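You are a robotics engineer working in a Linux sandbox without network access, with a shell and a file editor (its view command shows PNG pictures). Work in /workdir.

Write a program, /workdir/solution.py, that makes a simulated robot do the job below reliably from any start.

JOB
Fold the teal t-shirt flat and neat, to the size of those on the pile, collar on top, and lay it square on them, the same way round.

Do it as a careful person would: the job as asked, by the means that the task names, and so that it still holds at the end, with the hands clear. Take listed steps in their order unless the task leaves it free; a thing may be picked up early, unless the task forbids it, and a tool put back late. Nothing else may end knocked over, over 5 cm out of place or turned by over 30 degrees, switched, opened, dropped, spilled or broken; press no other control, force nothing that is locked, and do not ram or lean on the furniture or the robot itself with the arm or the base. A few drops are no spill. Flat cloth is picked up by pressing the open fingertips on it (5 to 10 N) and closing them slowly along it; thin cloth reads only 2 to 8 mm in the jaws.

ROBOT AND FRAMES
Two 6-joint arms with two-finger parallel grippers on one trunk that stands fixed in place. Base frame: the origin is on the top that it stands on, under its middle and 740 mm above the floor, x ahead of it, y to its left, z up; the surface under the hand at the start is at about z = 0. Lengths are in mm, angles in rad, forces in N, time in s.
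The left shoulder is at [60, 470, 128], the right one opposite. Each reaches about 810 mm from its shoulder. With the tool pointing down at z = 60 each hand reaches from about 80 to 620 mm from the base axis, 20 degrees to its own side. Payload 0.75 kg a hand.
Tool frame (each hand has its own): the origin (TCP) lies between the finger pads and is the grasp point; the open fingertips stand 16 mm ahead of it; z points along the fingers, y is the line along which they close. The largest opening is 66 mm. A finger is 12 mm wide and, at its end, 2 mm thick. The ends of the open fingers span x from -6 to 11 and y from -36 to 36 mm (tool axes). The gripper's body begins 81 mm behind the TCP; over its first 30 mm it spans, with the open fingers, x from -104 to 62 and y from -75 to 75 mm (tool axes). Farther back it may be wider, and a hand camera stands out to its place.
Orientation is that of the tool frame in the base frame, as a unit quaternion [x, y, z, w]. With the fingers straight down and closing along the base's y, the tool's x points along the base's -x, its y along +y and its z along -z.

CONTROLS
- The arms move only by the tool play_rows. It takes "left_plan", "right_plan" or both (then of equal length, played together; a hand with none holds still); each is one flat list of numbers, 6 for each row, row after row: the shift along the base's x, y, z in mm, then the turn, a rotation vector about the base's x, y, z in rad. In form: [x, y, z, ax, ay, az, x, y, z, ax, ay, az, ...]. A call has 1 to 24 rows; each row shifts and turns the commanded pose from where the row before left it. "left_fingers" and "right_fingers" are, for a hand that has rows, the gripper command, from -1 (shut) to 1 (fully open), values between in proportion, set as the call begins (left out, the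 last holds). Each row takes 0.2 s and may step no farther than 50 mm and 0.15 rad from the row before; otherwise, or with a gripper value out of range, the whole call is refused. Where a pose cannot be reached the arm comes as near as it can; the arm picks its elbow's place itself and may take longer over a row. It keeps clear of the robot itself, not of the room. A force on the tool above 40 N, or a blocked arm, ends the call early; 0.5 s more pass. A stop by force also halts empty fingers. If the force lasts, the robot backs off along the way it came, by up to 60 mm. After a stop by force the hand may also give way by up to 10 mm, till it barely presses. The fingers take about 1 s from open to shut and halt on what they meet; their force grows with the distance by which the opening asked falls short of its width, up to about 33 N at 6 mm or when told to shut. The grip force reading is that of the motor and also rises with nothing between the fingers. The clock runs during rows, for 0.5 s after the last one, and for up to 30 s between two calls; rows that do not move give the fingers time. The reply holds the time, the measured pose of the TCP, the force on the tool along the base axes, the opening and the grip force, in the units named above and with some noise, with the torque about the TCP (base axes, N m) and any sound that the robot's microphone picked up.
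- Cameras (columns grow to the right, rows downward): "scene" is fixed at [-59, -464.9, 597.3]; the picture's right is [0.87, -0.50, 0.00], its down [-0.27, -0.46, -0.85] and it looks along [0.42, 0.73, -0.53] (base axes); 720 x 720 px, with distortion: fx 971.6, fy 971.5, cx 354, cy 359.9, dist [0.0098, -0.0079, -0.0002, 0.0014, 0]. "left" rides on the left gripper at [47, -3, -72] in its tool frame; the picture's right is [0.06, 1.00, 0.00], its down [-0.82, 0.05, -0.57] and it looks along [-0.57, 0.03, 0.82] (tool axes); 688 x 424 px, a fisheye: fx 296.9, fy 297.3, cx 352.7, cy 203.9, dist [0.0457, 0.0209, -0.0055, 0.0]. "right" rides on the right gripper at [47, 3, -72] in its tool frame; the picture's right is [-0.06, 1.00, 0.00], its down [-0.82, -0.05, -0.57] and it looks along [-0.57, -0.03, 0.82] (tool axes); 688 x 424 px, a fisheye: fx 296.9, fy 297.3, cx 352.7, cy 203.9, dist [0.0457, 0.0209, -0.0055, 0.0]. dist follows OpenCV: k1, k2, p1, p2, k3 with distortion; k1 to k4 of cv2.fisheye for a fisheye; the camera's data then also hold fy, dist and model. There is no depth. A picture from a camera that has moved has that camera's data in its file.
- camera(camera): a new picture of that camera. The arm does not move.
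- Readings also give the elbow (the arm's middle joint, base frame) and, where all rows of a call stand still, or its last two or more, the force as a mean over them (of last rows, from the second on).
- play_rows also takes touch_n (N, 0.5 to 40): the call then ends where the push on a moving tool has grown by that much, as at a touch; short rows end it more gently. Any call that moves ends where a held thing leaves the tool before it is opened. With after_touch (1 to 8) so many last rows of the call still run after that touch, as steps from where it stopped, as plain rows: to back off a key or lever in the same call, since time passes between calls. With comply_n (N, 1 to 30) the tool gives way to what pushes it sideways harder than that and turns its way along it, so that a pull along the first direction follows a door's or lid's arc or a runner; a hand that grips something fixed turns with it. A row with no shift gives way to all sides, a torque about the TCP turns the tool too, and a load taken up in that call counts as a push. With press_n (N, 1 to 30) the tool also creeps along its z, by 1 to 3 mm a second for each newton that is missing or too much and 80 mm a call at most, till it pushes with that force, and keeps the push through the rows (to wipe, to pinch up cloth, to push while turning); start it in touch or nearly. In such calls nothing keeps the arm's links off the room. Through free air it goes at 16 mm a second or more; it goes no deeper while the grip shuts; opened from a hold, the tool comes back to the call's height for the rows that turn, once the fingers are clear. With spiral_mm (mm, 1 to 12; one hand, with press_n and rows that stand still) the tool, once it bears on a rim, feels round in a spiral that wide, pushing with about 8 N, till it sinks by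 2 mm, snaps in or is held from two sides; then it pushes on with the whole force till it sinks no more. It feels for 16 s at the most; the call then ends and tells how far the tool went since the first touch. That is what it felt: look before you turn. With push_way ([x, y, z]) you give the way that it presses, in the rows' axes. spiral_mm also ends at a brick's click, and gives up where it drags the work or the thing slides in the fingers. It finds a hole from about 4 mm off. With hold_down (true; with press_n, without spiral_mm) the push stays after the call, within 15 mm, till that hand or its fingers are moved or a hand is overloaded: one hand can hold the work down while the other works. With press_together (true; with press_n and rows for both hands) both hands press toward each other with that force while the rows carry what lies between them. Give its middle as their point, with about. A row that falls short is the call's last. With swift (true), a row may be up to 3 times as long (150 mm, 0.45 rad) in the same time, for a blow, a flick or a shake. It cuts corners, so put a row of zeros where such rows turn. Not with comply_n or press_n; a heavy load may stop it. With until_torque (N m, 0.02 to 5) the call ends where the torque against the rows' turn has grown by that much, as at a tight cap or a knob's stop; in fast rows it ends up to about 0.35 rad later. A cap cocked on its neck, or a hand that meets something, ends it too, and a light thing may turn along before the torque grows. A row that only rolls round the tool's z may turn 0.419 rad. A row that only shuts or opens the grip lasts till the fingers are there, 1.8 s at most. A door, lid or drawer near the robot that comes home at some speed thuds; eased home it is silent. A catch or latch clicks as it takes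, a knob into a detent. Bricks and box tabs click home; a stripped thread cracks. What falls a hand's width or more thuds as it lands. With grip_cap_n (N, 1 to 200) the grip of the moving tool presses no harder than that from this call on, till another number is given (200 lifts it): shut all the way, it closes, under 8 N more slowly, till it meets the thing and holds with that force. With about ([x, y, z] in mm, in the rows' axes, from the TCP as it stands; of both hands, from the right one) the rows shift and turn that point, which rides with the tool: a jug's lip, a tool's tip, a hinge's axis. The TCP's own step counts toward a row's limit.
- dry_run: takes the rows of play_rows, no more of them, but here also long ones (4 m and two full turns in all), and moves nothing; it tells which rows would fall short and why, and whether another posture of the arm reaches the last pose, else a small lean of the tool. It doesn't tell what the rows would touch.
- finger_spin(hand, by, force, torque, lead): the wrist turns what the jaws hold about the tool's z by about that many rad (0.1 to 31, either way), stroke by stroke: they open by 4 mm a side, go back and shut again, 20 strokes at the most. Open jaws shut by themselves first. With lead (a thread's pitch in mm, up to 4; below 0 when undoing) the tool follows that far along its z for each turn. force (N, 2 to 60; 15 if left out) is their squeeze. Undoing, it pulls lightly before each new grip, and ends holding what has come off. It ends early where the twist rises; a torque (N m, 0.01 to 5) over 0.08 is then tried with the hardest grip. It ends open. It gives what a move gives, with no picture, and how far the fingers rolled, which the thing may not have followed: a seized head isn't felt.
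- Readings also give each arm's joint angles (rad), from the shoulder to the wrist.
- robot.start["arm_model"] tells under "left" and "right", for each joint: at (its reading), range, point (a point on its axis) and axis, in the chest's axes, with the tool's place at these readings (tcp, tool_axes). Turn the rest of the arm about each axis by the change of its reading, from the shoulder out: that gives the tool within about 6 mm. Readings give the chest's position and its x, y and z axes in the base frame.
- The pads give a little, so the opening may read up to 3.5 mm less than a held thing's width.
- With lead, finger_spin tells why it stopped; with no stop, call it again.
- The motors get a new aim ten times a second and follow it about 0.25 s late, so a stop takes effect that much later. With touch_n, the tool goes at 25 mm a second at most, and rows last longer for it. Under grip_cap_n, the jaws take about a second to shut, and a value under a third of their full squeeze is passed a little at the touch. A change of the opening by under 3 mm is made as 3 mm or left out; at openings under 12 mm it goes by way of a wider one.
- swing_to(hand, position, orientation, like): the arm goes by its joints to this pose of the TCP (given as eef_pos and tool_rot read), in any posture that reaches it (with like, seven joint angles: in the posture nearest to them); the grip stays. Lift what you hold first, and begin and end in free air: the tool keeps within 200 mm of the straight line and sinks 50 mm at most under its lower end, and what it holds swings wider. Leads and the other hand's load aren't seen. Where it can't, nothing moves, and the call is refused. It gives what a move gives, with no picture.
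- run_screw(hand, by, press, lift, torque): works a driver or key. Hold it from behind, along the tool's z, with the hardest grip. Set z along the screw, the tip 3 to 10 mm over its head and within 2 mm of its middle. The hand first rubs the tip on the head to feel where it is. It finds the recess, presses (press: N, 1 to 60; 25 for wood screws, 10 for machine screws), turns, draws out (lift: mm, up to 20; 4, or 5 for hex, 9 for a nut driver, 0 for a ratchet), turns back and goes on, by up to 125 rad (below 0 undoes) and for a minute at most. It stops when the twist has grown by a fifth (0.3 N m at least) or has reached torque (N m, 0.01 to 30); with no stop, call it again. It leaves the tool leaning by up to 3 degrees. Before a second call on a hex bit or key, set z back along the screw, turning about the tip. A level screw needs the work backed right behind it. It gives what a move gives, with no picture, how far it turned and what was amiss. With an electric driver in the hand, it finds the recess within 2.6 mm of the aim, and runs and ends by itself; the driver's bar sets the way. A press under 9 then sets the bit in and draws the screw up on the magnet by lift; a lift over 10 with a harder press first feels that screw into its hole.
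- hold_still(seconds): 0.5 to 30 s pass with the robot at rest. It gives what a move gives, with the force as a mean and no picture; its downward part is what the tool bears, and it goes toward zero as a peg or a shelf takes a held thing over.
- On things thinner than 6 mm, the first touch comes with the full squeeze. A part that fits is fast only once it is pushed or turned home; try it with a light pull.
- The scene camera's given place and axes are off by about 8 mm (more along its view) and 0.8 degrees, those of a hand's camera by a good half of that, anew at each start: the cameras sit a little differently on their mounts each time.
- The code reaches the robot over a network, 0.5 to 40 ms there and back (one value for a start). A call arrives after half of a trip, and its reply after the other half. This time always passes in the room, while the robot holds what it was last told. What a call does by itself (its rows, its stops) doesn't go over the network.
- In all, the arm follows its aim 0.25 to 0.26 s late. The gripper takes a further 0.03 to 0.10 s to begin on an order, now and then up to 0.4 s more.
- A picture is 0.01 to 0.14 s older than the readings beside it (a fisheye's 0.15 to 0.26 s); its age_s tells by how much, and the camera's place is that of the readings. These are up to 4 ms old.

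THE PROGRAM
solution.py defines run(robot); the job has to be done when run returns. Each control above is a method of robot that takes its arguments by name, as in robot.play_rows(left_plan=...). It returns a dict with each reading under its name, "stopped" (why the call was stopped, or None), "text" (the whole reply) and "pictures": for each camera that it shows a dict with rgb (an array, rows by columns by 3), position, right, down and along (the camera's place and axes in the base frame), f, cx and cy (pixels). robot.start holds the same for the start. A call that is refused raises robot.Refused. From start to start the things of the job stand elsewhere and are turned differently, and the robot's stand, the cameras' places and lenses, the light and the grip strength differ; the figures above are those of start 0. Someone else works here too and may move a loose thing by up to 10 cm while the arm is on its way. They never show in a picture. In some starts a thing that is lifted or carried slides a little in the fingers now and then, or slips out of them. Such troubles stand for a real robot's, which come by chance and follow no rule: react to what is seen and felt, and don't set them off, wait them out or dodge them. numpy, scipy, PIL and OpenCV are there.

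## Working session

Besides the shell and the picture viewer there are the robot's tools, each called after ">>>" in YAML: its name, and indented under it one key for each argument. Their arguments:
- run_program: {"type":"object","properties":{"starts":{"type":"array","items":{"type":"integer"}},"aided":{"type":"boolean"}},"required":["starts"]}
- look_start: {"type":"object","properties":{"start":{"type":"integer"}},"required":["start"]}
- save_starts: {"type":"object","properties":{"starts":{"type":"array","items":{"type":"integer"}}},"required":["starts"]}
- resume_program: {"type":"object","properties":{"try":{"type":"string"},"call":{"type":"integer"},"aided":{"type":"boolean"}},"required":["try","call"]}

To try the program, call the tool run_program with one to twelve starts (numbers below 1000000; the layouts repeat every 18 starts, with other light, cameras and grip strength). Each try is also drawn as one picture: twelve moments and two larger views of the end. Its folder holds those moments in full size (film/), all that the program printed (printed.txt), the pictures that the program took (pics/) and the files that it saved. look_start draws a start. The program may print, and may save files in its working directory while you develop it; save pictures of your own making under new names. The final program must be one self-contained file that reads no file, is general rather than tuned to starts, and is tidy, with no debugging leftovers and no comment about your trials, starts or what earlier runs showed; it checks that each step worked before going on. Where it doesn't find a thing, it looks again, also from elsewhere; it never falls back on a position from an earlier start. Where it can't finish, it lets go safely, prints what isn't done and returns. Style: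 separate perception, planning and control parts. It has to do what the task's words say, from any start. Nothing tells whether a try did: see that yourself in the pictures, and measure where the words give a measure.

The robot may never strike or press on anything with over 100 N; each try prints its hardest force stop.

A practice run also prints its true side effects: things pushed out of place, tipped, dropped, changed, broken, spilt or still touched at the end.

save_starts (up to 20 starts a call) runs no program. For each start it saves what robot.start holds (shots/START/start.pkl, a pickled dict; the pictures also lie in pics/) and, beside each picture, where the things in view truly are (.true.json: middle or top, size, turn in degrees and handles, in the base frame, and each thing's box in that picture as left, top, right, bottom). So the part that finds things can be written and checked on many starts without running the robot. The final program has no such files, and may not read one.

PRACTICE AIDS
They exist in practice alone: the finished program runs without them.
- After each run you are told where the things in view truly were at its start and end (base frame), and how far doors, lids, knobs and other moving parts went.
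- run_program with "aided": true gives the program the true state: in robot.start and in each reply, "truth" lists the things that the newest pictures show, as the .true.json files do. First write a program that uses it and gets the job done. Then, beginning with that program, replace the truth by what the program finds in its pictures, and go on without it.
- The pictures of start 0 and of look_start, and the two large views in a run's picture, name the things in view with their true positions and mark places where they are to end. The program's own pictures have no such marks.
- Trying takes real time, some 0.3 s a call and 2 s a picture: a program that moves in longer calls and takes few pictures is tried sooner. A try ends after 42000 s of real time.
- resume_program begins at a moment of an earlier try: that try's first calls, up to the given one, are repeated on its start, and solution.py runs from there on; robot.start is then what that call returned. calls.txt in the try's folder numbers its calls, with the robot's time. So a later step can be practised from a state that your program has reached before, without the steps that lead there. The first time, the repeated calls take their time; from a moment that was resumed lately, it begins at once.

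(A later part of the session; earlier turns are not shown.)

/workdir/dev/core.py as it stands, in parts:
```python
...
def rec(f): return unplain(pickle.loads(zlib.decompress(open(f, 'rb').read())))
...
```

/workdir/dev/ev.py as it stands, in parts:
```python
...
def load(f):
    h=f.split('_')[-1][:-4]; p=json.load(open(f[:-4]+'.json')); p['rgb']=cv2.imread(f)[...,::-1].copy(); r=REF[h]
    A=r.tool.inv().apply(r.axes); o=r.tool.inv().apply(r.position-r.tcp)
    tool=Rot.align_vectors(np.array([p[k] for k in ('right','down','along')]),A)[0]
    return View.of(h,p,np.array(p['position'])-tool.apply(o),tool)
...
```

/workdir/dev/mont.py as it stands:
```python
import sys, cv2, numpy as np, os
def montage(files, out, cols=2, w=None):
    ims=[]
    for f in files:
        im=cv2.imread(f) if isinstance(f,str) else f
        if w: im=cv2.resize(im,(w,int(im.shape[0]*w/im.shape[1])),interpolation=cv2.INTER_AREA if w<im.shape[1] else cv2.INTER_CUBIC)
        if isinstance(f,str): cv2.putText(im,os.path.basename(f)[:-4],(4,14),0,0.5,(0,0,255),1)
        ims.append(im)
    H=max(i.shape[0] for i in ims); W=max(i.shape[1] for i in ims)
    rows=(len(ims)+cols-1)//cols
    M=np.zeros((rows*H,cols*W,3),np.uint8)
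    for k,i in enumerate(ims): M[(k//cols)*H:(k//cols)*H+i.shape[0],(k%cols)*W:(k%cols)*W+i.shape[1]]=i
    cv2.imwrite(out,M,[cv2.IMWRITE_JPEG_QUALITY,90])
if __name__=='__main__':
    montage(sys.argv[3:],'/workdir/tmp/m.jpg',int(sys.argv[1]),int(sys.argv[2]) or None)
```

```bash
cd /workdir/dev; cat t78.py; echo ------; cat t79.py; echo ------; cat t55.py; echo -----; cat t61.py; ls ../runs | sed 's/_start.*//' | sort | uniq -c | tail -30
```

```text
# table of strips against finals
__name__='x'; exec(open('/workdir/dev/t27.py').read())
from multiprocessing import Pool
def do(D):
  try:
    run,s=D.split('/')[-1].split('_start'); fs=sorted(glob.glob(D+'/[0-9]*.pkl'))
    z=[f for f in fs if f.endswith(('Z_pile.pkl','Y_pile.pkl'))]
    if not z: return
    k=[f for f in fs if f.endswith('survey.pkl') and f<z[0]]
    d=rec(k[-1]); m=survey_map(d); sh=Shirt.on(m); p=d['room'].pile; c=find_chest(m,p)
    r=dict(run=run,s=s,L=int(s)%18,n=len(k),ang=p.frame.angle,reach=distance(p.frame.point(p.length/2+25,42),SHOULDER['left'][:2]),sang=c.angle,
       sides=np.array([sh.sides(c,p.length/2-a) for a in (50,90,220,300,390)]),bend=centre_line(sh,c).angle-c.angle)
    d=rec(z[-1]); p=d['room'].pile; top=draw_map(d['data'][0],d['mounts'],Chart.around(p.frame,330,330,1.0),p.top+16); ch=find_chest(top,p); S=Shirt.on(top)
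    r.update(pr=p.frame.local(ch.origin),pa=ch.angle-p.frame.angle,out=np.max([S.sides(p.frame,a) for a in range(20,90,10)],0),rear=S.sides(p.frame,-60))
    t=own(d)
    if t: r.update(hem=p.frame.local(np.array(t['own_corners'][:2])),neck=p.frame.local(np.array(t['neck'])))
    elif os.path.exists(f'/workdir/dev/truth{run}.txt'):
        v=[np.array(l.split()[1:],float).reshape(-1,2) for l in open(f'/workdir/dev/truth{run}.txt') if l.split()[0]==s][0]; L=Frame(v[6],p.frame.angle).local(v); r.update(hem=L[1:3],neck=L[5])
    r['log']=[l for l in open(D+'/log.txt') if l.startswith('K ')]
    return r
  except Exception as e: print(D,repr(e))
import __main__; __main__.do=do; do.__module__='__main__'
R=[r for r in Pool(3).map(do,[D for r in sys.argv[1:] for D in sorted(glob.glob(f'/workdir/runs/{r}_start*'))]) if r]
pickle.dump(R,open('/workdir/tmp/table.pkl','wb')); print(len(R))
------
import pickle,numpy as np,cv2
R=pickle.load(open('/workdir/tmp/table.pkl','rb'))
for r in R:
    S=r['sides']; r.update(wmid=S[2].sum(),whem=S[4].sum(),wtop=S[0].sum(),Rmid=S[2,1],Lmid=S[2,0],Rhem=S[4,1],Lhem=S[4,0],lop=(S[0,0]-S[0,1])/2,lopm=(S[2,0]-S[2,1])/2,outL=r['out'][0],outR=r['out'][1],W=r['out'].sum(),turn=r['ang']-r['sang'])
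    r['collar']=r['pr'][1]+70*np.radians(r['pa']); r['topmid']=r['collar']+r['lop']; r['rearmid']=(r['rear'][0]-r['rear'][1])/2
    if 'hem' in r: r.update(hR=r['hem'][1,1],hL=r['hem'][0,1],nB=r['neck'][1],nres=r['neck'][1]+r['lop'],hmid=r['hem'][:,1].mean()-(S[4,0]-S[4,1])/2,hgap=r['hem'][0,1]-r['hem'][1,1])
def plot(pairs):
    T=np.full((300*((len(pairs)+3)//4),1520,3),255,np.uint8)
    for i,(x,y) in enumerate(pairs):
        Q=[r for r in R if x in r and y in r]; X=np.array([r[x] for r in Q]); Y=np.array([r[y] for r in Q]); ox,oy=380*(i%4),300*(i//4)
        for r,a,b in zip(Q,X,Y): cv2.circle(T,(int(ox+20+340*(a-X.min())/np.ptp(X)),int(oy+280-240*(b-Y.min())/np.ptp(Y))),3,(180,180,180) if r['run']<'033' else (255,0,0) if r['run']<'037' else (0,0,255) if r['run'] in('038','040') else (0,160,0) if r['run']<'040' else (0,0,0),-1)
        cv2.putText(T,f"{y} {Y.min():.0f}..{Y.max():.0f} by {x} {X.min():.0f}..{X.max():.0f} r{np.corrcoef(X,Y)[0,1]:.2f} k{np.polyfit(X,Y,1)[0]:.2f}",(ox+4,oy+18),0,.43,(0,0,0),1); cv2.rectangle(T,(ox,oy),(ox+380,oy+300),(0,0,0))
    cv2.imwrite('/workdir/tmp/m.png',T)
if __name__=='__main__':
    plot([('wmid','outR'),('Rmid','outR'),('Rhem','outR'),('reach','outR'),('wmid','W'),('whem','W'),('Lhem','outL'),('Rhem','hR'),('lop','nB'),('reach','nres'),('turn','nres'),('bend','nres'),('reach','hmid'),('nres','hmid'),('wmid','hgap'),('pa','nres')])
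------
# outline of the finished stack (surface-projected) against the pile's own outline
exec(open('/workdir/dev/t27.py').read().split("if __name__")[0])
def ext(d,p,z,least):
    H,m=surface(d,p,z); mask=blob(ndimage.binary_opening(m.cloth&(H>p.top+least),iterations=4))
    mask=ndimage.binary_fill_holes(mask)
    a,b=p.frame.local(m.chart.place(np.argwhere(mask))).T
    L=[b[abs(a-s)<8].max(initial=0) for s in (60,0,-60)]; R=[-b[abs(a-s)<8].min(initial=0) for s in (60,0,-60)]
    return np.array([a.max(),a.min(),b.max(),-b.min(),*L,*R])
def sil(d,p,z):
    m=draw_map(d['data'][0],d['mounts'],Chart.around(p.frame,300,300,1.),z); a,b=p.frame.local(Shirt.on(m).points).T
    return np.array([a.max(),a.min(),b.max(),-b.min()])
rows=[]
for s,f in finals(sys.argv[1],sys.argv[2:]):
    d=rec(f); p=d['room'].pile; k=rec(sorted(glob.glob(os.path.dirname(f)+'/*K_pile.pkl'))[-1])
    r=np.r_[sil(k,p,p.top-8),sil(d,p,p.top+15),ext(d,p,p.top+25,6)]; rows.append(r); print(f'{s:>7}',*[f'{x:5.0f}' for x in r])
print('   mean',*[f'{x:5.0f}' for x in np.mean(rows,0)]); print('       ',*[f'{x:>5}' for x in 'pF pB pL pR F B L R tF tB tL tR L60 L0 L-60 R60 R0 R-60'.split()])
-----
# truth (typed in) in the pile's frame
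exec(open('/workdir/dev/core.py').read())
run=sys.argv[1]; R=[]
for l in open(f'truth{run}.txt'):
    s,*v=l.split(); v=np.array(v,float).reshape(-1,2)
    p=rec(glob.glob(f'/workdir/runs/{run}_start{s}/*Z_pile.pkl')[0])['room'].pile
    f=Frame(v[6],p.frame.angle); L=f.local(v)
    r=np.r_[p.frame.angle,L[0],L[5],L[5][1]-L[0][1],L[1],L[2],L[3],L[4],-L[7]]; R.append(r)
    print(f'{s:>7}',*[f'{x:5.0f}' for x in r])
print('   mean',*[f'{x:5.0f}' for x in np.mean(R,0)]); print('     sd',*[f'{x:5.0f}' for x in np.std(R,0)])
print('       ',*[f'{x:>5}' for x in 'ang midA midB nA nB n-mid hLa hLb hRa hRb s1a s1b s2a s2b pmA pmB'.split()])
     12 011
     12 012
     12 013
     12 014
     12 015
     12 016
     12 017
     12 018
     12 019
      1 020
      1 021
      1 022
      1 023
      1 024
      1 025
      1 026
      1 027
      1 028
      1 029
     12 030
      1 031
     12 032
     12 033
      1 034
     12 035
     12 036
     12 037
     12 038
     12 039
     12 040
```

```bash
cd /workdir/dev; cat ev.py; echo -----; cat core.py; echo ----; cat t27.py; echo ----; cat t35.py; cat debug.py; cat build.sh; cat mkclean.py; nproc; free -g
```

```text
# rebuilds *_K_survey.pkl and *_Z_pile.pkl of clean runs from their pictures
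exec(open('/workdir/dev/core.py').read())
from multiprocessing import Pool
REF={v.hand:v for v in rec('/workdir/runs/019_start868606/001__first.pkl')['data'][0]}
def load(f):
    h=f.split('_')[-1][:-4]; p=json.load(open(f[:-4]+'.json')); p['rgb']=cv2.imread(f)[...,::-1].copy(); r=REF[h]
    A=r.tool.inv().apply(r.axes); o=r.tool.inv().apply(r.position-r.tcp)
    tool=Rot.align_vectors(np.array([p[k] for k in ('right','down','along')]),A)[0]
    return View.of(h,p,np.array(p['position'])-tool.apply(o),tool)
def do(D):
    fs=[f for f in sorted(glob.glob(D+'/pics/*.png')) if '/000_' not in f and 'scene' not in f]
    V=[load(f) for f in fs]; seq=''.join(v.hand[0] for v in V)
    i=seq.index('lrlrlrlrrrr'); first=V[i:i+8]
    mounts,places=adjust_mounts(first,{h:find_mount([v for v in first if v.hand==h]) for h in HANDS})
    V=[mounts[v.hand].corrected(v) for v in V]; room=Room()
    room.wall=find_wall(draw_map(V[i:i+8],mounts,TABLE_CHART,0)) or room.wall
    r=find_pile(V[i:i+8],mounts,places); room.pile=find_folded(draw_map(V[i+8:i+11],mounts,Chart.around(r.frame,460,460,1.),r.top),r.top); room.table=r.top-55
    def save(n,name,views): open(f'{D}/{n:03d}_{name}.pkl','wb').write(zlib.compress(pickle.dumps(plain(dict(data=[views],room=room,mounts=mounts,truth=None))),1))
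    import re
    for m in list(re.finditer('rrrlll',seq))[1:]:
        k=m.start(); p=room.pile; fr=find_chest(draw_map(V[k:k+3],mounts,Chart.around(p.frame,460,460,1.),p.top),p)
        if fr: room.pile=replace(p,frame=fr)
        save(k,'K_pile',V[k:k+3]); save(k+3,'K_survey',V[k+3:k+6])
    if seq.endswith('rrr'): save(len(V),'Z_pile',V[-3:])
    open(D+'/log.txt','a').close()
    return D[-6:],len(seq)
if __name__=='__main__':
    print(Pool(4).map(do,sorted(glob.glob(f'/workdir/runs/{sys.argv[1]}_start*'))))
-----
import glob, pickle, time, sys, os
for _f in sorted(glob.glob('/workdir/dev/src/[0-4]*.py')): exec(compile(open(_f).read(), _f, 'exec'))
sys.path.insert(0,'/workdir/dev')
from mont import montage
np.set_printoptions(suppress=True,precision=1,linewidth=170)
def show(m, pts=(), mask=None, text=''):
    T=m.rgb[...,::-1].copy()
    if mask is not False: cv2.drawContours(T,cv2.findContours((m.cloth if mask is None else mask).astype(np.uint8),cv2.RETR_LIST,cv2.CHAIN_APPROX_NONE)[0],-1,(0,255,255),1)
    for p,c in pts:
        i=-m.chart.frame.local(p)/m.chart.cell; cv2.circle(T,(int(round(i[1])),int(round(i[0]))),3,c,1)
    cv2.putText(T,text,(3,T.shape[0]-6),0,.5,(0,0,255),1)
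    return T
import zlib
def unplain(o):
    if isinstance(o, tuple) and len(o) == 2 and isinstance(o[0], str):
        if o[0] == 'Rot': return Rot.from_quat(o[1])
        cls = globals()[o[0]]
        return cls(**{k: unplain(v) for k, v in o[1].items() if k in cls.__dataclass_fields__})
    if isinstance(o, dict): return {k: unplain(v) for k, v in o.items()}
    if isinstance(o, list): return [unplain(v) for v in o]
    return o
def rec(f): return unplain(pickle.loads(zlib.decompress(open(f, 'rb').read())))
def own(d):
    for t in d['truth'] or []:
        if 'own_corners' in t: return t
def survey_map(d, chart=None, hide=True):
    return draw_map(d['data'][0], d['mounts'], chart or TABLE_CHART, d['room'].table + 5, d['room'] if hide else None)
import json
def layout(n):
    th={}
    for c in ['scene','left','right']:
        for t in json.load(open(f'/workdir/shots/{n}/pics/000_{c}.true.json'))['things']: th[(t['name'],tuple(t['centre']))]=t
    p=max([t for t in th.values() if 'folded' in t['name']],key=lambda t:t['top_z']); c=np.array(p['corners'])[:,:2]; cs=c[np.argsort(c[:,0])]; d=cs[2]+cs[3]-cs[0]-cs[1]
    f=Frame(c.mean(0),heading(d)); f=Frame(f.point(7),f.angle)
    return Room(p['top_z']-60,Frame(np.array([580.,0]),0.),Pile(f,213,176,p['top_z']-3))
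def plain(o):
    if isinstance(o, Rot): return ('Rot', o.as_quat())
    if hasattr(o, '__dataclass_fields__'): return (type(o).__name__, {k: plain(getattr(o, k)) for k in o.__dataclass_fields__})
    if isinstance(o, dict): return {k: plain(v) for k, v in o.items()}
    if isinstance(o, (list, tuple)): return [plain(v) for v in o]
    return o

def aimed(fs): return [(g.centre,c) for x in fs if 'aim' in x for g,c in zip(rec(x)['data'][1].values(),((0,0,255),(255,0,0)))]
----
exec(open('/workdir/dev/core.py').read())
def sweep(views,chart,heights):
    cost=[]
    G=[cv2.cvtColor(v.rgb,cv2.COLOR_RGB2GRAY).astype(np.float32) for v in views]
    G=[cv2.GaussianBlur(g,(0,0),.8)-cv2.GaussianBlur(g,(0,0),4) for g in G]; G=[g/np.sqrt(cv2.GaussianBlur(g*g,(0,0),5)+1) for g in G]
    for z in heights:
        P=chart.points(z); S=[v.sample(g,P) for v,g in zip(views,G)]; W=[v.sample(v.clear*255,P)>250 for v in views]
        num=sum(S[i]*S[j]*(W[i]&W[j]) for i,j in itertools.combinations(range(len(S)),2)); den=sum((W[i]&W[j])*1. for i,j in itertools.combinations(range(len(S)),2))
        cost.append(cv2.GaussianBlur(num.astype(np.float32),(0,0),7/chart.cell)/(cv2.GaussianBlur(den,(0,0),7/chart.cell)+.05))
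    return heights[np.argmax(cost,0)].astype(np.float32)
def surface(d,p,z):
    ch=Chart.around(p.frame,290,290,1.0); H=sweep(d['data'][0],ch,np.arange(z-35,z+35,1.5)); H=ndimage.median_filter(H,11)
    P=np.dstack([ch.points(),H]); ch2=replace(ch); ch2.points=lambda h:P
    return H,draw_map(d['data'][0],d['mounts'],ch2,0)
def finals(run,S=()):
    """first Z look after each stacking"""
    for s in S or sorted([f.split('start')[1] for f in glob.glob(f'/workdir/runs/{run}_start*')],key=int):
        fs=sorted(glob.glob(f'/workdir/runs/{run}_start{s}/[0-9]*.pkl'))
        for a,b in zip(fs,fs[1:]):
            if b.endswith(os.environ.get('ST','Z')+'_pile.pkl') and not a.endswith(b[-10:]): yield s,b
if __name__=='__main__':
  ims=[]
  for s,f in finals(sys.argv[1],sys.argv[2:]):
    d=rec(f); p=d['room'].pile; H,m=surface(d,p,p.top+25); c=145; core=H[c-85:c+80,c-70:c+70]-p.top
    top=draw_map(d['data'][0],d['mounts'],Chart.around(p.frame,290,290,1.0),p.top+22); im=show(top,[],False,f'{s} L{int(s)%18}'); cv2.rectangle(im,(int(c-p.width/2),int(c-p.length/2)),(int(c+p.width/2),int(c+p.length/2)),(0,0,255),1); ims.append(im)
    im=cv2.applyColorMap(np.clip((H-p.top)*5,0,255).astype(np.uint8),cv2.COLORMAP_JET); im[~m.cloth]=255; ims.append(im)
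    ch=find_chest(top,p); t=own(d); txt=f"{s} L{int(s)%18} h{np.percentile(core,[5,50,95]).round().astype(int)} sd {core.std():.1f}"
    if ch: txt+=f" print {p.frame.local(ch.origin).round().astype(int)} {ch.angle-p.frame.angle:.0f} err {stacking_error(top,ch,p):.0f}"
    if t:
        q=max([t for t in d['truth'] if 'folded' in t['name']],key=lambda t:t['top_z']); L=lambda x:p.frame.local(x).round().astype(int).tolist()
        txt+=f" thick {t['top_z']-q['top_z']:.0f} neck {L(t['neck'])} hem {L(t['own_corners'][:2])} sl {L(t['own_corners'][2:])}"
    print(txt)
  montage(ims,'/workdir/tmp/m.jpg',6,265)
----
# first strips of a run
exec(open('/workdir/dev/core.py').read())
ims=[]
for D in sorted(glob.glob(f'/workdir/runs/{sys.argv[1]}_start*')):
    fs=sorted(glob.glob(D+'/*K_survey.pkl'))
    if not fs: continue
    for f in fs[:int(sys.argv[2]) if sys.argv[2:] else 1]:
        d=rec(f); m=survey_map(d); s=Shirt.on(m); p=d['room'].pile; c=find_chest(m,p); v=[l.strip()[8:] for l in open(D+'/log.txt') if l.startswith('variant')][:1]
        txt=f"{D[-6:]} {v} h{own(d)['top_z']-d['room'].table:.0f}" if own(d) else D[-6:]
        if c:
            a,b=c.local(s.points).T
            print(txt, 'len',[round(np.ptp(a[abs(b-l)<6])) if (abs(b-l)<6).any() else 0 for l in (-65,0,65)], f'err {strip_error(s,c,p):.0f}', str([s.sides(c,p.length/2-a).round().astype(int).tolist() for a in (50,130,220,300,390)]).replace(', ',','))
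        else: print(txt,'no chest')
        ims.append(show(survey_map(d,Chart.around(Frame(s.points.mean(0),0.),500,330,1.25)),[],False,txt.replace("'",'')))
montage(ims,'/workdir/tmp/m.jpg',7 if len(ims)>12 else 6,230)

# ---------------------------------------------------------------- development only
import pickle, time, zlib
T0 = time.time()
LAYOUT = {(312,22):0,(338,93):1,(220,99):2,(220,106):3,(330,46):4,(225,177):5,(305,108):6,(219,73):7,(205,139):8,(335,42):9,(285,159):10,(327,42):11,(327,69):12,(286,-5):13,(317,104):14,(342,35):15,(266,68):16,(322,146):17}
def plain(o):
    if isinstance(o, Rot): return ('Rot', o.as_quat())
    if hasattr(o, '__dataclass_fields__'): return (type(o).__name__, {k: plain(getattr(o, k)) for k in o.__dataclass_fields__})
    if isinstance(o, dict): return {k: plain(v) for k, v in o.items()}
    if isinstance(o, (list, tuple)): return [plain(v) for v in o]
    return o
def log(*a):
    with open('log.txt', 'a') as f: print(*a, file=f)
np.set_printoptions(suppress=True, precision=1, linewidth=200)
STAGES = dict(stretch='A', flatten='B', fold='J', crease='C', stack='K', unstack='U', drag='D', trouble='!', slip='S', start='')
class LoggedJob(Job):
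    def work_on_shirt(self):
        self.worker.stage = dict(stretch='B', flatten='J', fold='C', crease='K').get(self.history[-1], 'A')
        super().work_on_shirt()
    def look_at_stack(self):
        self.worker.stage = 'Y' if self.worker.stage == 'Z' else 'Z'
        return super().look_at_stack()
def logged(name):
    f = globals()[name]
    def g(*a):
        r = f(*a); log('   ', name, np.round(r, 2)); return r
    globals()[name] = g
logged('stacking_error'); logged('strip_error')
class Logged(Worker):
    count = 0
    stage = ''
    truth = None
    def __init__(self, robot):
        super().__init__(robot)
        self.truth = robot.start.get('truth')
        def picture(hand):
            r = robot.camera(camera=hand)
            self.truth = r.get('truth')
            return r['pictures'][hand]
        self.arms.picture = picture
        play = self.arms.play
        rows = robot.play_rows
        class Proxy:
            start = robot.start
            def __getattr__(_, name): return getattr(robot, name)
            def play_rows(_, **k):
                r = rows(**k)
                with open('moves.pkl', 'ab') as f: pickle.dump((self.stage, k, {a: b for a, b in r.items() if a not in ('pictures', 'truth')}), f)
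                return r
        with open('moves.pkl', 'ab') as f: pickle.dump(('start', {}, {a: b for a, b in robot.start.items() if a not in ('pictures', 'truth')}), f)
        self.arms.robot = Proxy()
        def played(*a, **k):
            try: play(*a, **k)
            finally:
                for key, v in self.arms.reading.items():
                    if 'reach' in key or 'sound' in key or 'heard' in key: log('   !!', self.stage, self.arms.reading['t'], key[:30], str(v)[:110])
        self.arms.play = played
    def own(self):
        for t in self.truth or []:
            if 'own_corners' in t: return t
    def note(self, what, *data):
        a = self.arms
        s = f"{self.stage} {what} t={a.reading['t']} w={time.time()-T0:.0f}"
        if what in ('pressed', 'shut', 'lifted', 'at'):
            for h, p in data[0].items():
                q = a.pose(h)
                s += f" | {h[0]} {np.round(p.tip).astype(int)} e={q.tip - p.tip} yaw={q.yaw:.0f} tilt={np.round(q.tilt).astype(int)} g={a.gap(h)} F={np.round(a.reading[h+'_force']).astype(int)}"
            log(s)
            if what == 'shut': self.legs = 0
            if what == 'at':
                self.legs += 1
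                if self.stage + str(self.legs) in getattr(self, 'scenes', ''): self.scene()
            return
        if what == 'plan': self.stage = STAGES[data[0].name]
        if what == 'plan': return log(s, data[0].name, 'cost', round(data[1]), 'end', [np.round(w.tip) for w in data[0].legs[-1][0][-1].values()])
        if what == 'aim': s += f" shift={np.ravel(data[2])} differs={100 * np.array(data[3])}"
        t = self.own()
        if what in ('survey', 'scene') and t: s += f" open={t['lies_open']} top={t['top_z']} own={np.round(t['own_corners']).astype(int).tolist()} neck={t['neck']}"
        log(s)
        self.count += 1
        data = list(data)
        with open(f'{self.count:03d}_{self.stage}_{what}.pkl', 'wb') as f:
            f.write(zlib.compress(pickle.dumps(plain(dict(data=data, room=self.room, mounts=self.mounts, truth=self.truth))), 1))
    def scene(self):
        p = self.arms.picture('scene')
        cv2.imwrite(f'{self.count:03d}_{self.stage}_scene{self.arms.reading["t"]}.jpg', p['rgb'][..., ::-1])
        t = self.own()
        if t: log(self.stage, 'scene', f"top={t['top_z']} own={np.round(t['own_corners']).astype(int).tolist()} neck={t['neck']}")
#!/bin/bash
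cd /workdir/dev; cat src/[0-4]*.py debug.py "$@" > ../solution.py
import glob, re
s = ''.join(open(f).read() for f in sorted(glob.glob('/workdir/dev/src/[0-4]*.py')))
s = s.replace("    def note(self, what, *data):\n        pass\n\n", "")
s = re.sub(r"\n *self\.note\(.*", "", s)
s = re.sub(r"\n+(# -{20})", r"\n\n\n\1", s)
open('/workdir/solution.py', 'w').write(s.rstrip('\n') + '\n')
for i, l in enumerate(s.split('\n')):
    if len(l) > 120: print('long', i + 1, len(l), l[:60])
print(len(s.split('\n')), 'lines')
2
               total        used        free      shared  buff/cache   available
Mem:               3           0           3           0           0           3
Swap:              0           0           0
```

```bash
cd /workdir/dev; cat > t80.py <<'E'
__name__='x'; exec(open('t79.py').read())
Q=[r for r in R if r['run']>='030']
print(len(Q))
for r in sorted(Q,key=lambda r:r['wmid']):
    print(r['run'],f"{r['s']:>6} L{r['L']:<2} n{r['n']} reach {r['reach']:.0f} ang {r['ang']:3.0f}",str(r['sides'].round().astype(int).tolist()).replace(' ',''),f"| out {r['outL']:.0f} {r['outR']:.0f} rear {r['rear'][0]:.0f} {r['rear'][1]:.0f} pr {r['pr'][0]:.0f} {r['pr'][1]:.0f} pa {r['pa']:.0f} col {r['collar']:.0f}")
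E
python3 t80.py
```

```text
90
032 749713 L13 n4 reach 735 ang -13 [[63,77],[65,79],[71,72],[75,73],[75,76]] | out 93 82 rear 79 77 pr -4 5 pa 0 col 5
032 294535 L1  n5 reach 637 ang   5 [[71,61],[76,63],[82,67],[78,72],[69,81]] | out 94 82 rear 82 78 pr -2 2 pa 3 col 6
030 303342 L6  n1 reach 605 ang   6 [[68,70],[73,73],[82,68],[82,64],[81,64]] | out 85 94 rear 77 78 pr -10 -3 pa 0 col -3
032 582647 L5  n5 reach 561 ang  37 [[71,72],[72,83],[77,73],[76,76],[73,80]] | out 91 87 rear 77 78 pr -2 -2 pa -1 col -3
030 405049 L13 n2 reach 737 ang -13 [[64,77],[67,75],[81,70],[82,68],[87,70]] | out 85 94 rear 79 77 pr -2 -5 pa 0 col -5
030 439034 L14 n1 reach 675 ang  10 [[66,73],[67,80],[79,72],[78,72],[77,72]] | out 84 88 rear 79 79 pr -4 -5 pa -2 col -8
032 424332 L0  n4 reach 643 ang  21 [[77,69],[77,75],[79,74],[79,74],[81,81]] | out 104 105 rear 88 79 pr -6 7 pa 2 col 10
030 206540 L8  n1 reach 625 ang   8 [[59,72],[72,73],[85,68],[82,67],[74,68]] | out 85 83 rear 80 78 pr -5 6 pa 4 col 10
032 485446 L4  n4 reach 661 ang  16 [[72,81],[74,81],[78,75],[78,70],[78,68]] | out 100 87 rear 88 78 pr -4 11 pa 2 col 14
030 867170 L2  n1 reach 614 ang  21 [[66,77],[69,79],[77,78],[81,74],[83,73]] | out 99 83 rear 79 79 pr -8 9 pa 5 col 15
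030  34578 L0  n1 reach 639 ang  22 [[77,65],[80,67],[89,66],[94,67],[96,66]] | out 104 97 rear 79 79 pr -6 -13 pa -4 col -18
039 528222 L12 n5 reach 719 ang -20 [[84,70],[84,70],[86,69],[86,69],[74,67]] | out 102 82 rear 79 76 pr 3 -4 pa 1 col -3
030  43685 L17 n1 reach 597 ang  19 [[79,64],[82,65],[91,65],[90,63],[87,61]] | out 89 85 rear 80 78 pr -0 -5 pa 0 col -5
030  75556 L10 n1 reach 622 ang  24 [[69,77],[74,78],[81,76],[79,75],[76,75]] | out 97 90 rear 81 78 pr -7 6 pa 3 col 10
033 927356 L14 n1 reach 675 ang  10 [[65,87],[67,90],[73,85],[71,85],[73,87]] | out 84 99 rear 77 78 pr -2 3 pa -4 col -2
033 756458 L8  n1 reach 625 ang   8 [[79,74],[82,75],[84,75],[82,78],[82,80]] | out 86 93 rear 84 77 pr -2 1 pa -2 col -2
030 423797 L5  n1 reach 563 ang  37 [[74,70],[76,73],[86,73],[86,72],[80,71]] | out 98 95 rear 88 79 pr -3 -0 pa -2 col -3
032 852003 L9  n5 reach 731 ang -20 [[71,81],[74,83],[75,84],[69,83],[62,85]] | out 86 102 rear 81 80 pr -7 -6 pa -8 col -16
033 816981 L15 n1 reach 725 ang -21 [[67,81],[73,83],[80,79],[78,80],[75,82]] | out 87 86 rear 83 74 pr -1 8 pa 0 col 8
035 519715 L1  n1 reach 638 ang   5 [[70,77],[77,81],[80,79],[77,83],[74,89]] | out 85 92 rear 76 78 pr 3 -0 pa -2 col -3
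033 214428 L12 n1 reach 722 ang -20 [[75,85],[76,84],[83,77],[80,79],[75,83]] | out 83 92 rear 80 77 pr -9 2 pa 0 col 2
040 161200 L10 n1 reach 621 ang  24 [[68,83],[73,83],[82,78],[85,73],[93,72]] | out 92 89 rear 82 78 pr -2 3 pa -2 col 0
040 850955 L5  n1 reach 560 ang  37 [[87,64],[90,66],[95,66],[89,73],[83,78]] | out 85 103 rear 77 84 pr 3 -28 pa -9 col -39
037 981846 L0  n13 reach 639 ang  22 [[67,82],[75,79],[86,75],[90,72],[91,65]] | out 83 90 rear 79 80 pr -5 11 pa 4 col 16
033 776699 L17 n1 reach 600 ang  18 [[69,84],[75,82],[87,74],[84,77],[81,77]] | out 83 97 rear 79 76 pr 7 4 pa 1 col 5
040 448887 L3  n1 reach 777 ang -23 [[69,85],[74,83],[84,77],[83,79],[79,81]] | out 89 92 rear 87 77 pr 6 7 pa 0 col 7
039 155291 L5  n10 reach 560 ang  37 [[88,64],[90,65],[92,70],[96,68],[98,75]] | out 91 86 rear 80 78 pr -3 -8 pa 0 col -8
037 600690 L12 n5 reach 720 ang -20 [[76,73],[77,74],[84,77],[82,77],[84,81]] | out 100 80 rear 85 77 pr 5 7 pa 5 col 13
030 713133 L9  n1 reach 725 ang -18 [[77,73],[80,74],[88,74],[84,71],[78,72]] | out 90 96 rear 85 79 pr -3 -1 pa 0 col -1
039 397531 L1  n17 reach 637 ang   5 [[81,73],[84,72],[90,71],[90,73],[90,75]] | out 88 89 rear 82 78 pr -2 -5 pa 0 col -5
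032 900408 L12 n5 reach 721 ang -20 [[67,81],[76,80],[87,75],[88,73],[90,73]] | out 87 103 rear 78 80 pr -7 3 pa 2 col 6
030 365727 L3  n1 reach 776 ang -23 [[63,89],[66,89],[79,83],[80,78],[83,75]] | out 86 93 rear 84 82 pr -0 6 pa 0 col 6
040 462751 L7  n1 reach 691 ang  12 [[86,67],[89,68],[91,71],[89,75],[86,75]] | out 91 96 rear 83 83 pr -1 -4 pa -1 col -5
035 624996 L0  n1 reach 640 ang  22 [[77,83],[77,83],[82,81],[83,80],[82,81]] | out 84 87 rear 84 77 pr 0 2 pa 0 col 2
037  89624 L2  n7 reach 613 ang  21 [[72,84],[77,85],[87,76],[85,74],[82,75]] | out 84 100 rear 80 81 pr 0 4 pa 1 col 5
040 665502 L6  n1 reach 605 ang   6 [[72,79],[77,78],[87,76],[91,72],[94,67]] | out 101 94 rear 83 76 pr -5 -7 pa -5 col -13
035 694997 L17 n1 reach 599 ang  18 [[75,78],[79,78],[84,79],[83,78],[81,82]] | out 81 91 rear 75 78 pr 1 -2 pa 0 col -2
032 471219 L15 n5 reach 727 ang -21 [[82,75],[85,76],[90,73],[87,72],[82,71]] | out 84 92 rear 80 78 pr -3 -5 pa -1 col -6
039 786298 L4  n18 reach 661 ang  16 [[67,85],[76,82],[88,76],[91,70],[93,65]] | out 89 85 rear 85 78 pr -2 2 pa 0 col 2
033 442793 L11 n1 reach 668 ang  -9 [[63,85],[70,84],[85,79],[84,77],[81,82]] | out 83 92 rear 78 81 pr -1 3 pa 3 col 7
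038 811389 L3  n1 reach 778 ang -23 [[75,88],[76,87],[80,84],[81,81],[84,79]] | out 98 81 rear 90 76 pr -0 14 pa 4 col 19
037 142601 L5  n13 reach 563 ang  37 [[92,64],[92,63],[100,64],[103,61],[97,62]] | out 92 86 rear 82 78 pr 8 -13 pa 0 col -13
030 320771 L11 n1 reach 668 ang  -9 [[73,80],[76,83],[84,80],[82,79],[78,81]] | out 95 103 rear 90 79 pr -7 5 pa -1 col 4
033 341950 L4  n1 reach 660 ang  16 [[70,87],[73,87],[81,84],[81,80],[80,79]] | out 94 88 rear 83 78 pr -4 6 pa -1 col 5
037 551665 L1  n8 reach 637 ang   5 [[86,69],[88,70],[95,69],[96,68],[98,69]] | out 85 106 rear 78 85 pr -7 -15 pa -3 col -19
038 774567 L9  n1 reach 722 ang -17 [[79,78],[83,77],[91,73],[90,69],[95,67]] | out 84 91 rear 82 78 pr -4 -8 pa -5 col -14
039 819164 L2  n7 reach 614 ang  21 [[82,81],[84,82],[86,79],[83,77],[78,80]] | out 97 99 rear 85 84 pr -0 0 pa -1 col -1
038 355877 L17 n1 reach 595 ang  19 [[72,82],[74,81],[85,80],[86,78],[88,79]] | out 81 94 rear 75 77 pr 2 1 pa 0 col 1
040 170835 L15 n1 reach 726 ang -21 [[82,79],[83,80],[88,77],[85,76],[81,79]] | out 89 104 rear 84 82 pr -0 2 pa 0 col 2
039 573033 L3  n8 reach 779 ang -23 [[66,89],[69,91],[72,93],[72,91],[66,93]] | out 90 93 rear 84 75 pr -0 17 pa 0 col 17
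035 367116 L6  n1 reach 603 ang   6 [[73,86],[81,85],[84,81],[86,81],[85,80]] | out 86 92 rear 84 79 pr -0 3 pa -1 col 2
037 779134 L4  n9 reach 658 ang  17 [[73,87],[77,85],[82,84],[82,84],[82,85]] | out 86 96 rear 86 79 pr -4 9 pa 0 col 9
032 209526 L6  n5 reach 606 ang   6 [[70,88],[75,86],[83,82],[85,80],[86,80]] | out 85 93 rear 82 76 pr -6 5 pa -2 col 2
035 495049 L13 n1 reach 735 ang -13 [[75,81],[79,82],[85,81],[87,81],[89,82]] | out 102 99 rear 81 84 pr -3 3 pa 2 col 6
033 175844 L2  n1 reach 613 ang  21 [[71,89],[75,90],[83,83],[84,82],[82,83]] | out 89 83 rear 82 78 pr -4 6 pa 2 col 9
032  21027 L3  n5 reach 776 ang -23 [[69,90],[73,89],[83,83],[84,82],[82,80]] | out 87 94 rear 84 83 pr -2 9 pa 3 col 13
040 115500 L12 n1 reach 721 ang -20 [[80,80],[80,80],[85,82],[84,81],[83,84]] | out 87 101 rear 85 80 pr -5 0 pa -1 col -1
039 425135 L11 n12 reach 669 ang  -9 [[80,69],[83,72],[94,73],[94,76],[91,78]] | out 99 86 rear 87 79 pr 2 -1 pa 3 col 3
040 967059 L9  n1 reach 727 ang -19 [[75,85],[78,83],[85,82],[81,82],[80,85]] | out 85 103 rear 84 86 pr -2 1 pa -3 col -3
038  70663 L13 n1 reach 736 ang -13 [[78,81],[79,82],[86,81],[84,84],[82,85]] | out 87 101 rear 84 84 pr -5 7 pa 0 col 7
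040 552852 L0  n1 reach 638 ang  22 [[77,79],[78,79],[89,79],[92,74],[93,72]] | out 93 95 rear 81 83 pr -1 -2 pa 0 col -2
038 276023 L11 n1 reach 669 ang  -9 [[86,74],[86,74],[93,75],[88,76],[91,75]] | out 86 93 rear 81 79 pr 3 -8 pa -2 col -11
033 833713 L7  n1 reach 691 ang  12 [[87,66],[91,65],[110,58],[109,54],[107,53]] | out 83 86 rear 79 79 pr -0 -16 pa 3 col -12
035 238455 L9  n1 reach 723 ang -18 [[77,93],[77,90],[86,83],[83,83],[82,87]] | out 85 103 rear 86 85 pr -3 2 pa -1 col 1
039 212785 L7  n21 reach 691 ang  12 [[90,67],[89,70],[96,74],[98,71],[100,79]] | out 86 103 rear 83 85 pr -2 -9 pa -3 col -13
035 184240 L10 n1 reach 619 ang  25 [[77,83],[78,83],[88,82],[84,81],[77,84]] | out 91 94 rear 81 85 pr -5 1 pa -1 col 0
038 614056 L4  n1 reach 662 ang  16 [[77,85],[78,85],[88,82],[84,81],[83,82]] | out 92 84 rear 88 79 pr 1 7 pa 1 col 8
032 531520 L16 n5 reach 748 ang  -9 [[79,77],[83,77],[93,77],[92,75],[90,76]] | out 83 95 rear 81 86 pr -5 -4 pa 0 col -4
033 552124 L10 n1 reach 621 ang  24 [[79,79],[83,80],[93,77],[89,75],[90,74]] | out 99 104 rear 93 85 pr -7 9 pa 3 col 13
038  35508 L12 n1 reach 723 ang -20 [[79,83],[84,80],[93,78],[92,75],[89,75]] | out 94 105 rear 88 86 pr -4 -1 pa 0 col -1
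038 487404 L0  n1 reach 640 ang  22 [[83,73],[88,75],[95,75],[93,75],[92,74]] | out 91 98 rear 83 86 pr -6 2 pa 6 col 9
040 763255 L1  n1 reach 637 ang   5 [[84,74],[85,76],[95,75],[94,71],[93,69]] | out 101 89 rear 82 84 pr -3 -5 pa 0 col -5
038 803432 L2  n1 reach 613 ang  21 [[90,73],[92,74],[96,74],[97,72],[90,71]] | out 85 101 rear 78 88 pr -5 -18 pa -4 col -23
038 163094 L14 n1 reach 672 ang  11 [[78,83],[83,83],[90,80],[87,78],[84,77]] | out 90 98 rear 83 88 pr -0 -4 pa 0 col -4
039 294918 L6  n10 reach 601 ang   7 [[81,79],[88,78],[102,68],[107,60],[107,52]] | out 84 94 rear 85 82 pr -7 -7 pa -2 col -10
040 676622 L2  n1 reach 611 ang  21 [[83,79],[86,80],[92,78],[88,77],[88,76]] | out 91 108 rear 85 87 pr -4 -7 pa -3 col -11
038 117944 L8  n1 reach 623 ang   8 [[88,75],[92,75],[94,76],[90,76],[83,79]] | out 97 93 rear 86 78 pr -1 -3 pa -1 col -4
037 144745 L7  n5 reach 691 ang  12 [[85,79],[86,77],[99,73],[103,69],[104,66]] | out 85 96 rear 85 81 pr 1 -10 pa -4 col -15
038 723939 L15 n1 reach 725 ang -21 [[93,73],[96,73],[101,70],[99,69],[100,68]] | out 91 104 rear 83 92 pr -2 -18 pa -2 col -21
039 583190 L8  n5 reach 625 ang   8 [[83,80],[86,82],[94,79],[90,75],[89,72]] | out 85 88 rear 86 79 pr 1 -3 pa -3 col -7
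037 983138 L14 n11 reach 672 ang  10 [[90,74],[89,76],[97,77],[87,78],[82,81]] | out 97 98 rear 85 82 pr -1 3 pa 3 col 7
035 961702 L16 n1 reach 747 ang  -9 [[81,81],[86,82],[93,81],[91,79],[89,82]] | out 85 104 rear 81 98 pr -1 -14 pa -3 col -18
033 102799 L1  n1 reach 638 ang   5 [[79,81],[80,85],[87,88],[87,85],[86,84]] | out 104 94 rear 97 80 pr -8 14 pa 4 col 19
033 626362 L16 n1 reach 745 ang  -9 [[89,74],[90,77],[97,78],[90,77],[82,79]] | out 90 106 rear 90 92 pr -13 -11 pa -3 col -15
035 947507 L5  n1 reach 560 ang  37 [[87,73],[89,75],[98,77],[95,74],[95,78]] | out 90 102 rear 82 86 pr -3 -10 pa 0 col -10
035 343047 L3  n1 reach 778 ang -23 [[79,89],[82,86],[95,81],[93,81],[90,73]] | out 92 95 rear 88 83 pr -1 7 pa 3 col 11
035  84733 L7  n1 reach 690 ang  12 [[91,79],[94,78],[99,78],[102,73],[102,73]] | out 98 96 rear 93 87 pr -7 -5 pa -1 col -6
039 675522 L0  n6 reach 638 ang  22 [[104,69],[105,69],[112,67],[111,67],[108,67]] | out 95 101 rear 85 93 pr -4 -16 pa 0 col -16
035 676478 L2  n1 reach 614 ang  21 [[80,90],[84,91],[89,93],[91,89],[88,85]] | out 103 95 rear 93 85 pr -6 6 pa 0 col 6
040 724444 L16 n1 reach 747 ang  -9 [[84,77],[86,81],[96,88],[93,88],[87,87]] | out 100 128 rear 94 96 pr -1 2 pa 0 col 2
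```

```bash
cd /workdir; python3 - <<'E'
import json,numpy as np
for n in (0,1,6):
  th={}
  for c in ['scene','left','right']:
    J=json.load(open(f'shots/{n}/pics/000_{c}.true.json'))
    for t in J['things']: th[(t['name'],tuple(t['centre']))]=t
    if n==0: print({k:v for k,v in J.items() if k!='things'})
  for t in th.values():
    if n==0 or 'folded' in t['name']: print(n,t)
E
cd dev; python3 - <<'E'
exec(open('core.py').read())
d=rec(sorted(glob.glob('/workdir/runs/039_start583190/*Y_pile.pkl'))[-1])
for t in d['truth']: print(t)
print(d['room'].pile.frame,d['room'].pile.length,d['room'].pile.width)
E
```

```text
{'time_s': 0.0}
{'time_s': 0.0}
{'time_s': 0.0}
0 {'name': 'teal t-shirt', 'centre': [312.0, 22.0, 24.0], 'corners': [[367.0, -72.0, 4.0], [411.0, 88.0, 34.0], [201.0, 86.0, 11.0], [201.0, -67.0, 6.0]], 'top_z': 69.0, 'own_corners': [[281.0, 36.0, 1.0], [272.0, 12.0, 1.0], [329.0, -67.0, 1.0], [214.0, 90.0, 1.0]], 'lies_open': 0.25, 'neck': [322.0, 68.0, 1.0], 'box': [386, -98, 639, 168]}
0 {'name': 'folded teal t-shirt', 'centre': [137.0, -228.0, 49.0], 'corners': [[55.0, -335.0, 48.0], [253.0, -284.0, 54.0], [188.0, -110.0, 56.0], [6.0, -204.0, 49.0]], 'top_z': 60.0, 'box': [54, -160, 400, 41]}
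0 {'name': 'folded teal t-shirt', 'centre': [143.0, -226.0, 29.0], 'corners': [[64.0, -335.0, 30.0], [260.0, -281.0, 33.0], [191.0, -108.0, 36.0], [13.0, -205.0, 31.0]], 'top_z': 39.0, 'box': [186, -113, 398, 10]}
0 {'name': 'folded teal t-shirt', 'centre': [135.0, -223.0, 9.0], 'corners': [[52.0, -327.0, 11.0], [248.0, -282.0, 16.0], [188.0, -108.0, 17.0], [7.0, -196.0, 12.0]], 'top_z': 19.0}
0 {'name': 'lint roller', 'centre': [503.0, 508.0, 25.0], 'size': [217.0, 51.0, 51.0], 'yaw': -78.0, 'tilt': 0, 'foot_top_z': [0.0, 51.0], 'handles': [[492.0, 563.0, 25.0]], 'box': [682, 196, 707, 203]}
1 {'name': 'folded teal t-shirt', 'centre': [158.0, -179.0, 44.0], 'corners': [[48.0, -258.0, 44.0], [253.0, -267.0, 50.0], [241.0, -81.0, 51.0], [39.0, -119.0, 45.0]], 'top_z': 55.0, 'box': [67, -160, 390, 51]}
1 {'name': 'folded teal t-shirt', 'centre': [164.0, -180.0, 24.0], 'corners': [[56.0, -261.0, 26.0], [260.0, -266.0, 29.0], [245.0, -80.0, 31.0], [44.0, -121.0, 27.0]], 'top_z': 35.0, 'box': [167, -47, 386, 31]}
1 {'name': 'folded teal t-shirt', 'centre': [157.0, -175.0, 5.0], 'corners': [[46.0, -250.0, 7.0], [249.0, -265.0, 12.0], [242.0, -79.0, 13.0], [41.0, -111.0, 8.0]], 'top_z': 15.0}
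6 {'name': 'folded teal t-shirt', 'centre': [103.0, -166.0, 48.0], 'corners': [[-4.0, -248.0, 48.0], [201.0, -250.0, 54.0], [182.0, -64.0, 55.0], [-18.0, -109.0, 49.0]], 'top_z': 59.0, 'box': [73, -161, 331, -20]}
6 {'name': 'folded teal t-shirt', 'centre': [109.0, -166.0, 28.0], 'corners': [[4.0, -251.0, 30.0], [208.0, -248.0, 34.0], [186.0, -63.0, 35.0], [-13.0, -112.0, 31.0]], 'top_z': 39.0, 'box': [132, -160, 337, -31]}
6 {'name': 'folded teal t-shirt', 'centre': [102.0, -161.0, 9.0], 'corners': [[-6.0, -240.0, 11.0], [197.0, -247.0, 16.0], [183.0, -62.0, 17.0], [-16.0, -101.0, 12.0]], 'top_z': 19.0, 'box': [196, -161, 341, -53]}
{'name': 'teal t-shirt', 'centre': [119.0, -183.0, 54.0], 'corners': [[232.0, -258.0, 60.0], [205.0, -85.0, 52.0], [22.0, -110.0, 72.0], [37.0, -269.0, 57.0]], 'top_z': 74.0, 'own_corners': [[217.0, -152.0, 58.0], [226.0, -232.0, 50.0], [133.0, -118.0, 58.0], [161.0, -193.0, 47.0]], 'lies_open': 0.25, 'neck': [233.0, -172.0, 54.0]}
{'name': 'folded teal t-shirt', 'centre': [131.0, -186.0, 36.0], 'corners': [[232.0, -268.0, 28.0], [209.0, -82.0, 31.0], [9.0, -131.0, 36.0], [26.0, -271.0, 35.0]], 'top_z': 53.0}
{'name': 'folded teal t-shirt', 'centre': [139.0, -185.0, 19.0], 'corners': [[240.0, -265.0, 25.0], [215.0, -81.0, 12.0], [16.0, -133.0, 19.0], [35.0, -273.0, 19.0]], 'top_z': 34.0}
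{'name': 'folded teal t-shirt', 'centre': [133.0, -180.0, 3.0], 'corners': [[230.0, -265.0, -5.0], [212.0, -80.0, -5.0], [13.0, -123.0, 5.0], [27.0, -262.0, 4.0]], 'top_z': 13.0}
{'name': 'sticky notes', 'centre': [572.0, -338.0, -1.0], 'size': [76.0, 76.0, 10.0], 'yaw': -88.0, 'tilt': 0, 'foot_top_z': [-6.0, 4.0]}
Frame(origin=array([ 132.9, -182.8]), angle=np.float64(8.0)) 214.4225113736389 179.0256607151765
```

```bash
cd /workdir/dev; python3 t27.py 040
```

```text
115500 L12 h[12 17 26] sd 4.6 print [-4  2] -1 err 10
161200 L10 h[12 21 29] sd 5.2 print [-1  2] -2 err 9
170835 L15 h[12 20 26] sd 4.3 print [0 4] 0 err 13
448887 L3 h[14 21 27] sd 4.3 print [6 6] -1 err 9
462751 L7 h[16 23 31] sd 4.8 print [-1 -4] -1 err 8
552852 L0 h[13 20 26] sd 4.7 print [-1 -2] 0 err 8
665502 L6 h[ 8 14 21] sd 3.9 print [-4 -7] -5 err 17
676622 L2 h[12 17 23] sd 3.9 print [-3 -6] -3 err 16
724444 L16 h[17 23 28] sd 3.7 print [0 2] 0 err 36
763255 L1 h[12 20 28] sd 5.5 print [-2 -5] 0 err 9
850955 L5 h[11 20 29] sd 6.0 print [  4 -27] -9 err 45
967059 L9 h[14 18 26] sd 5.5 print [0 3] -3 err 10
```

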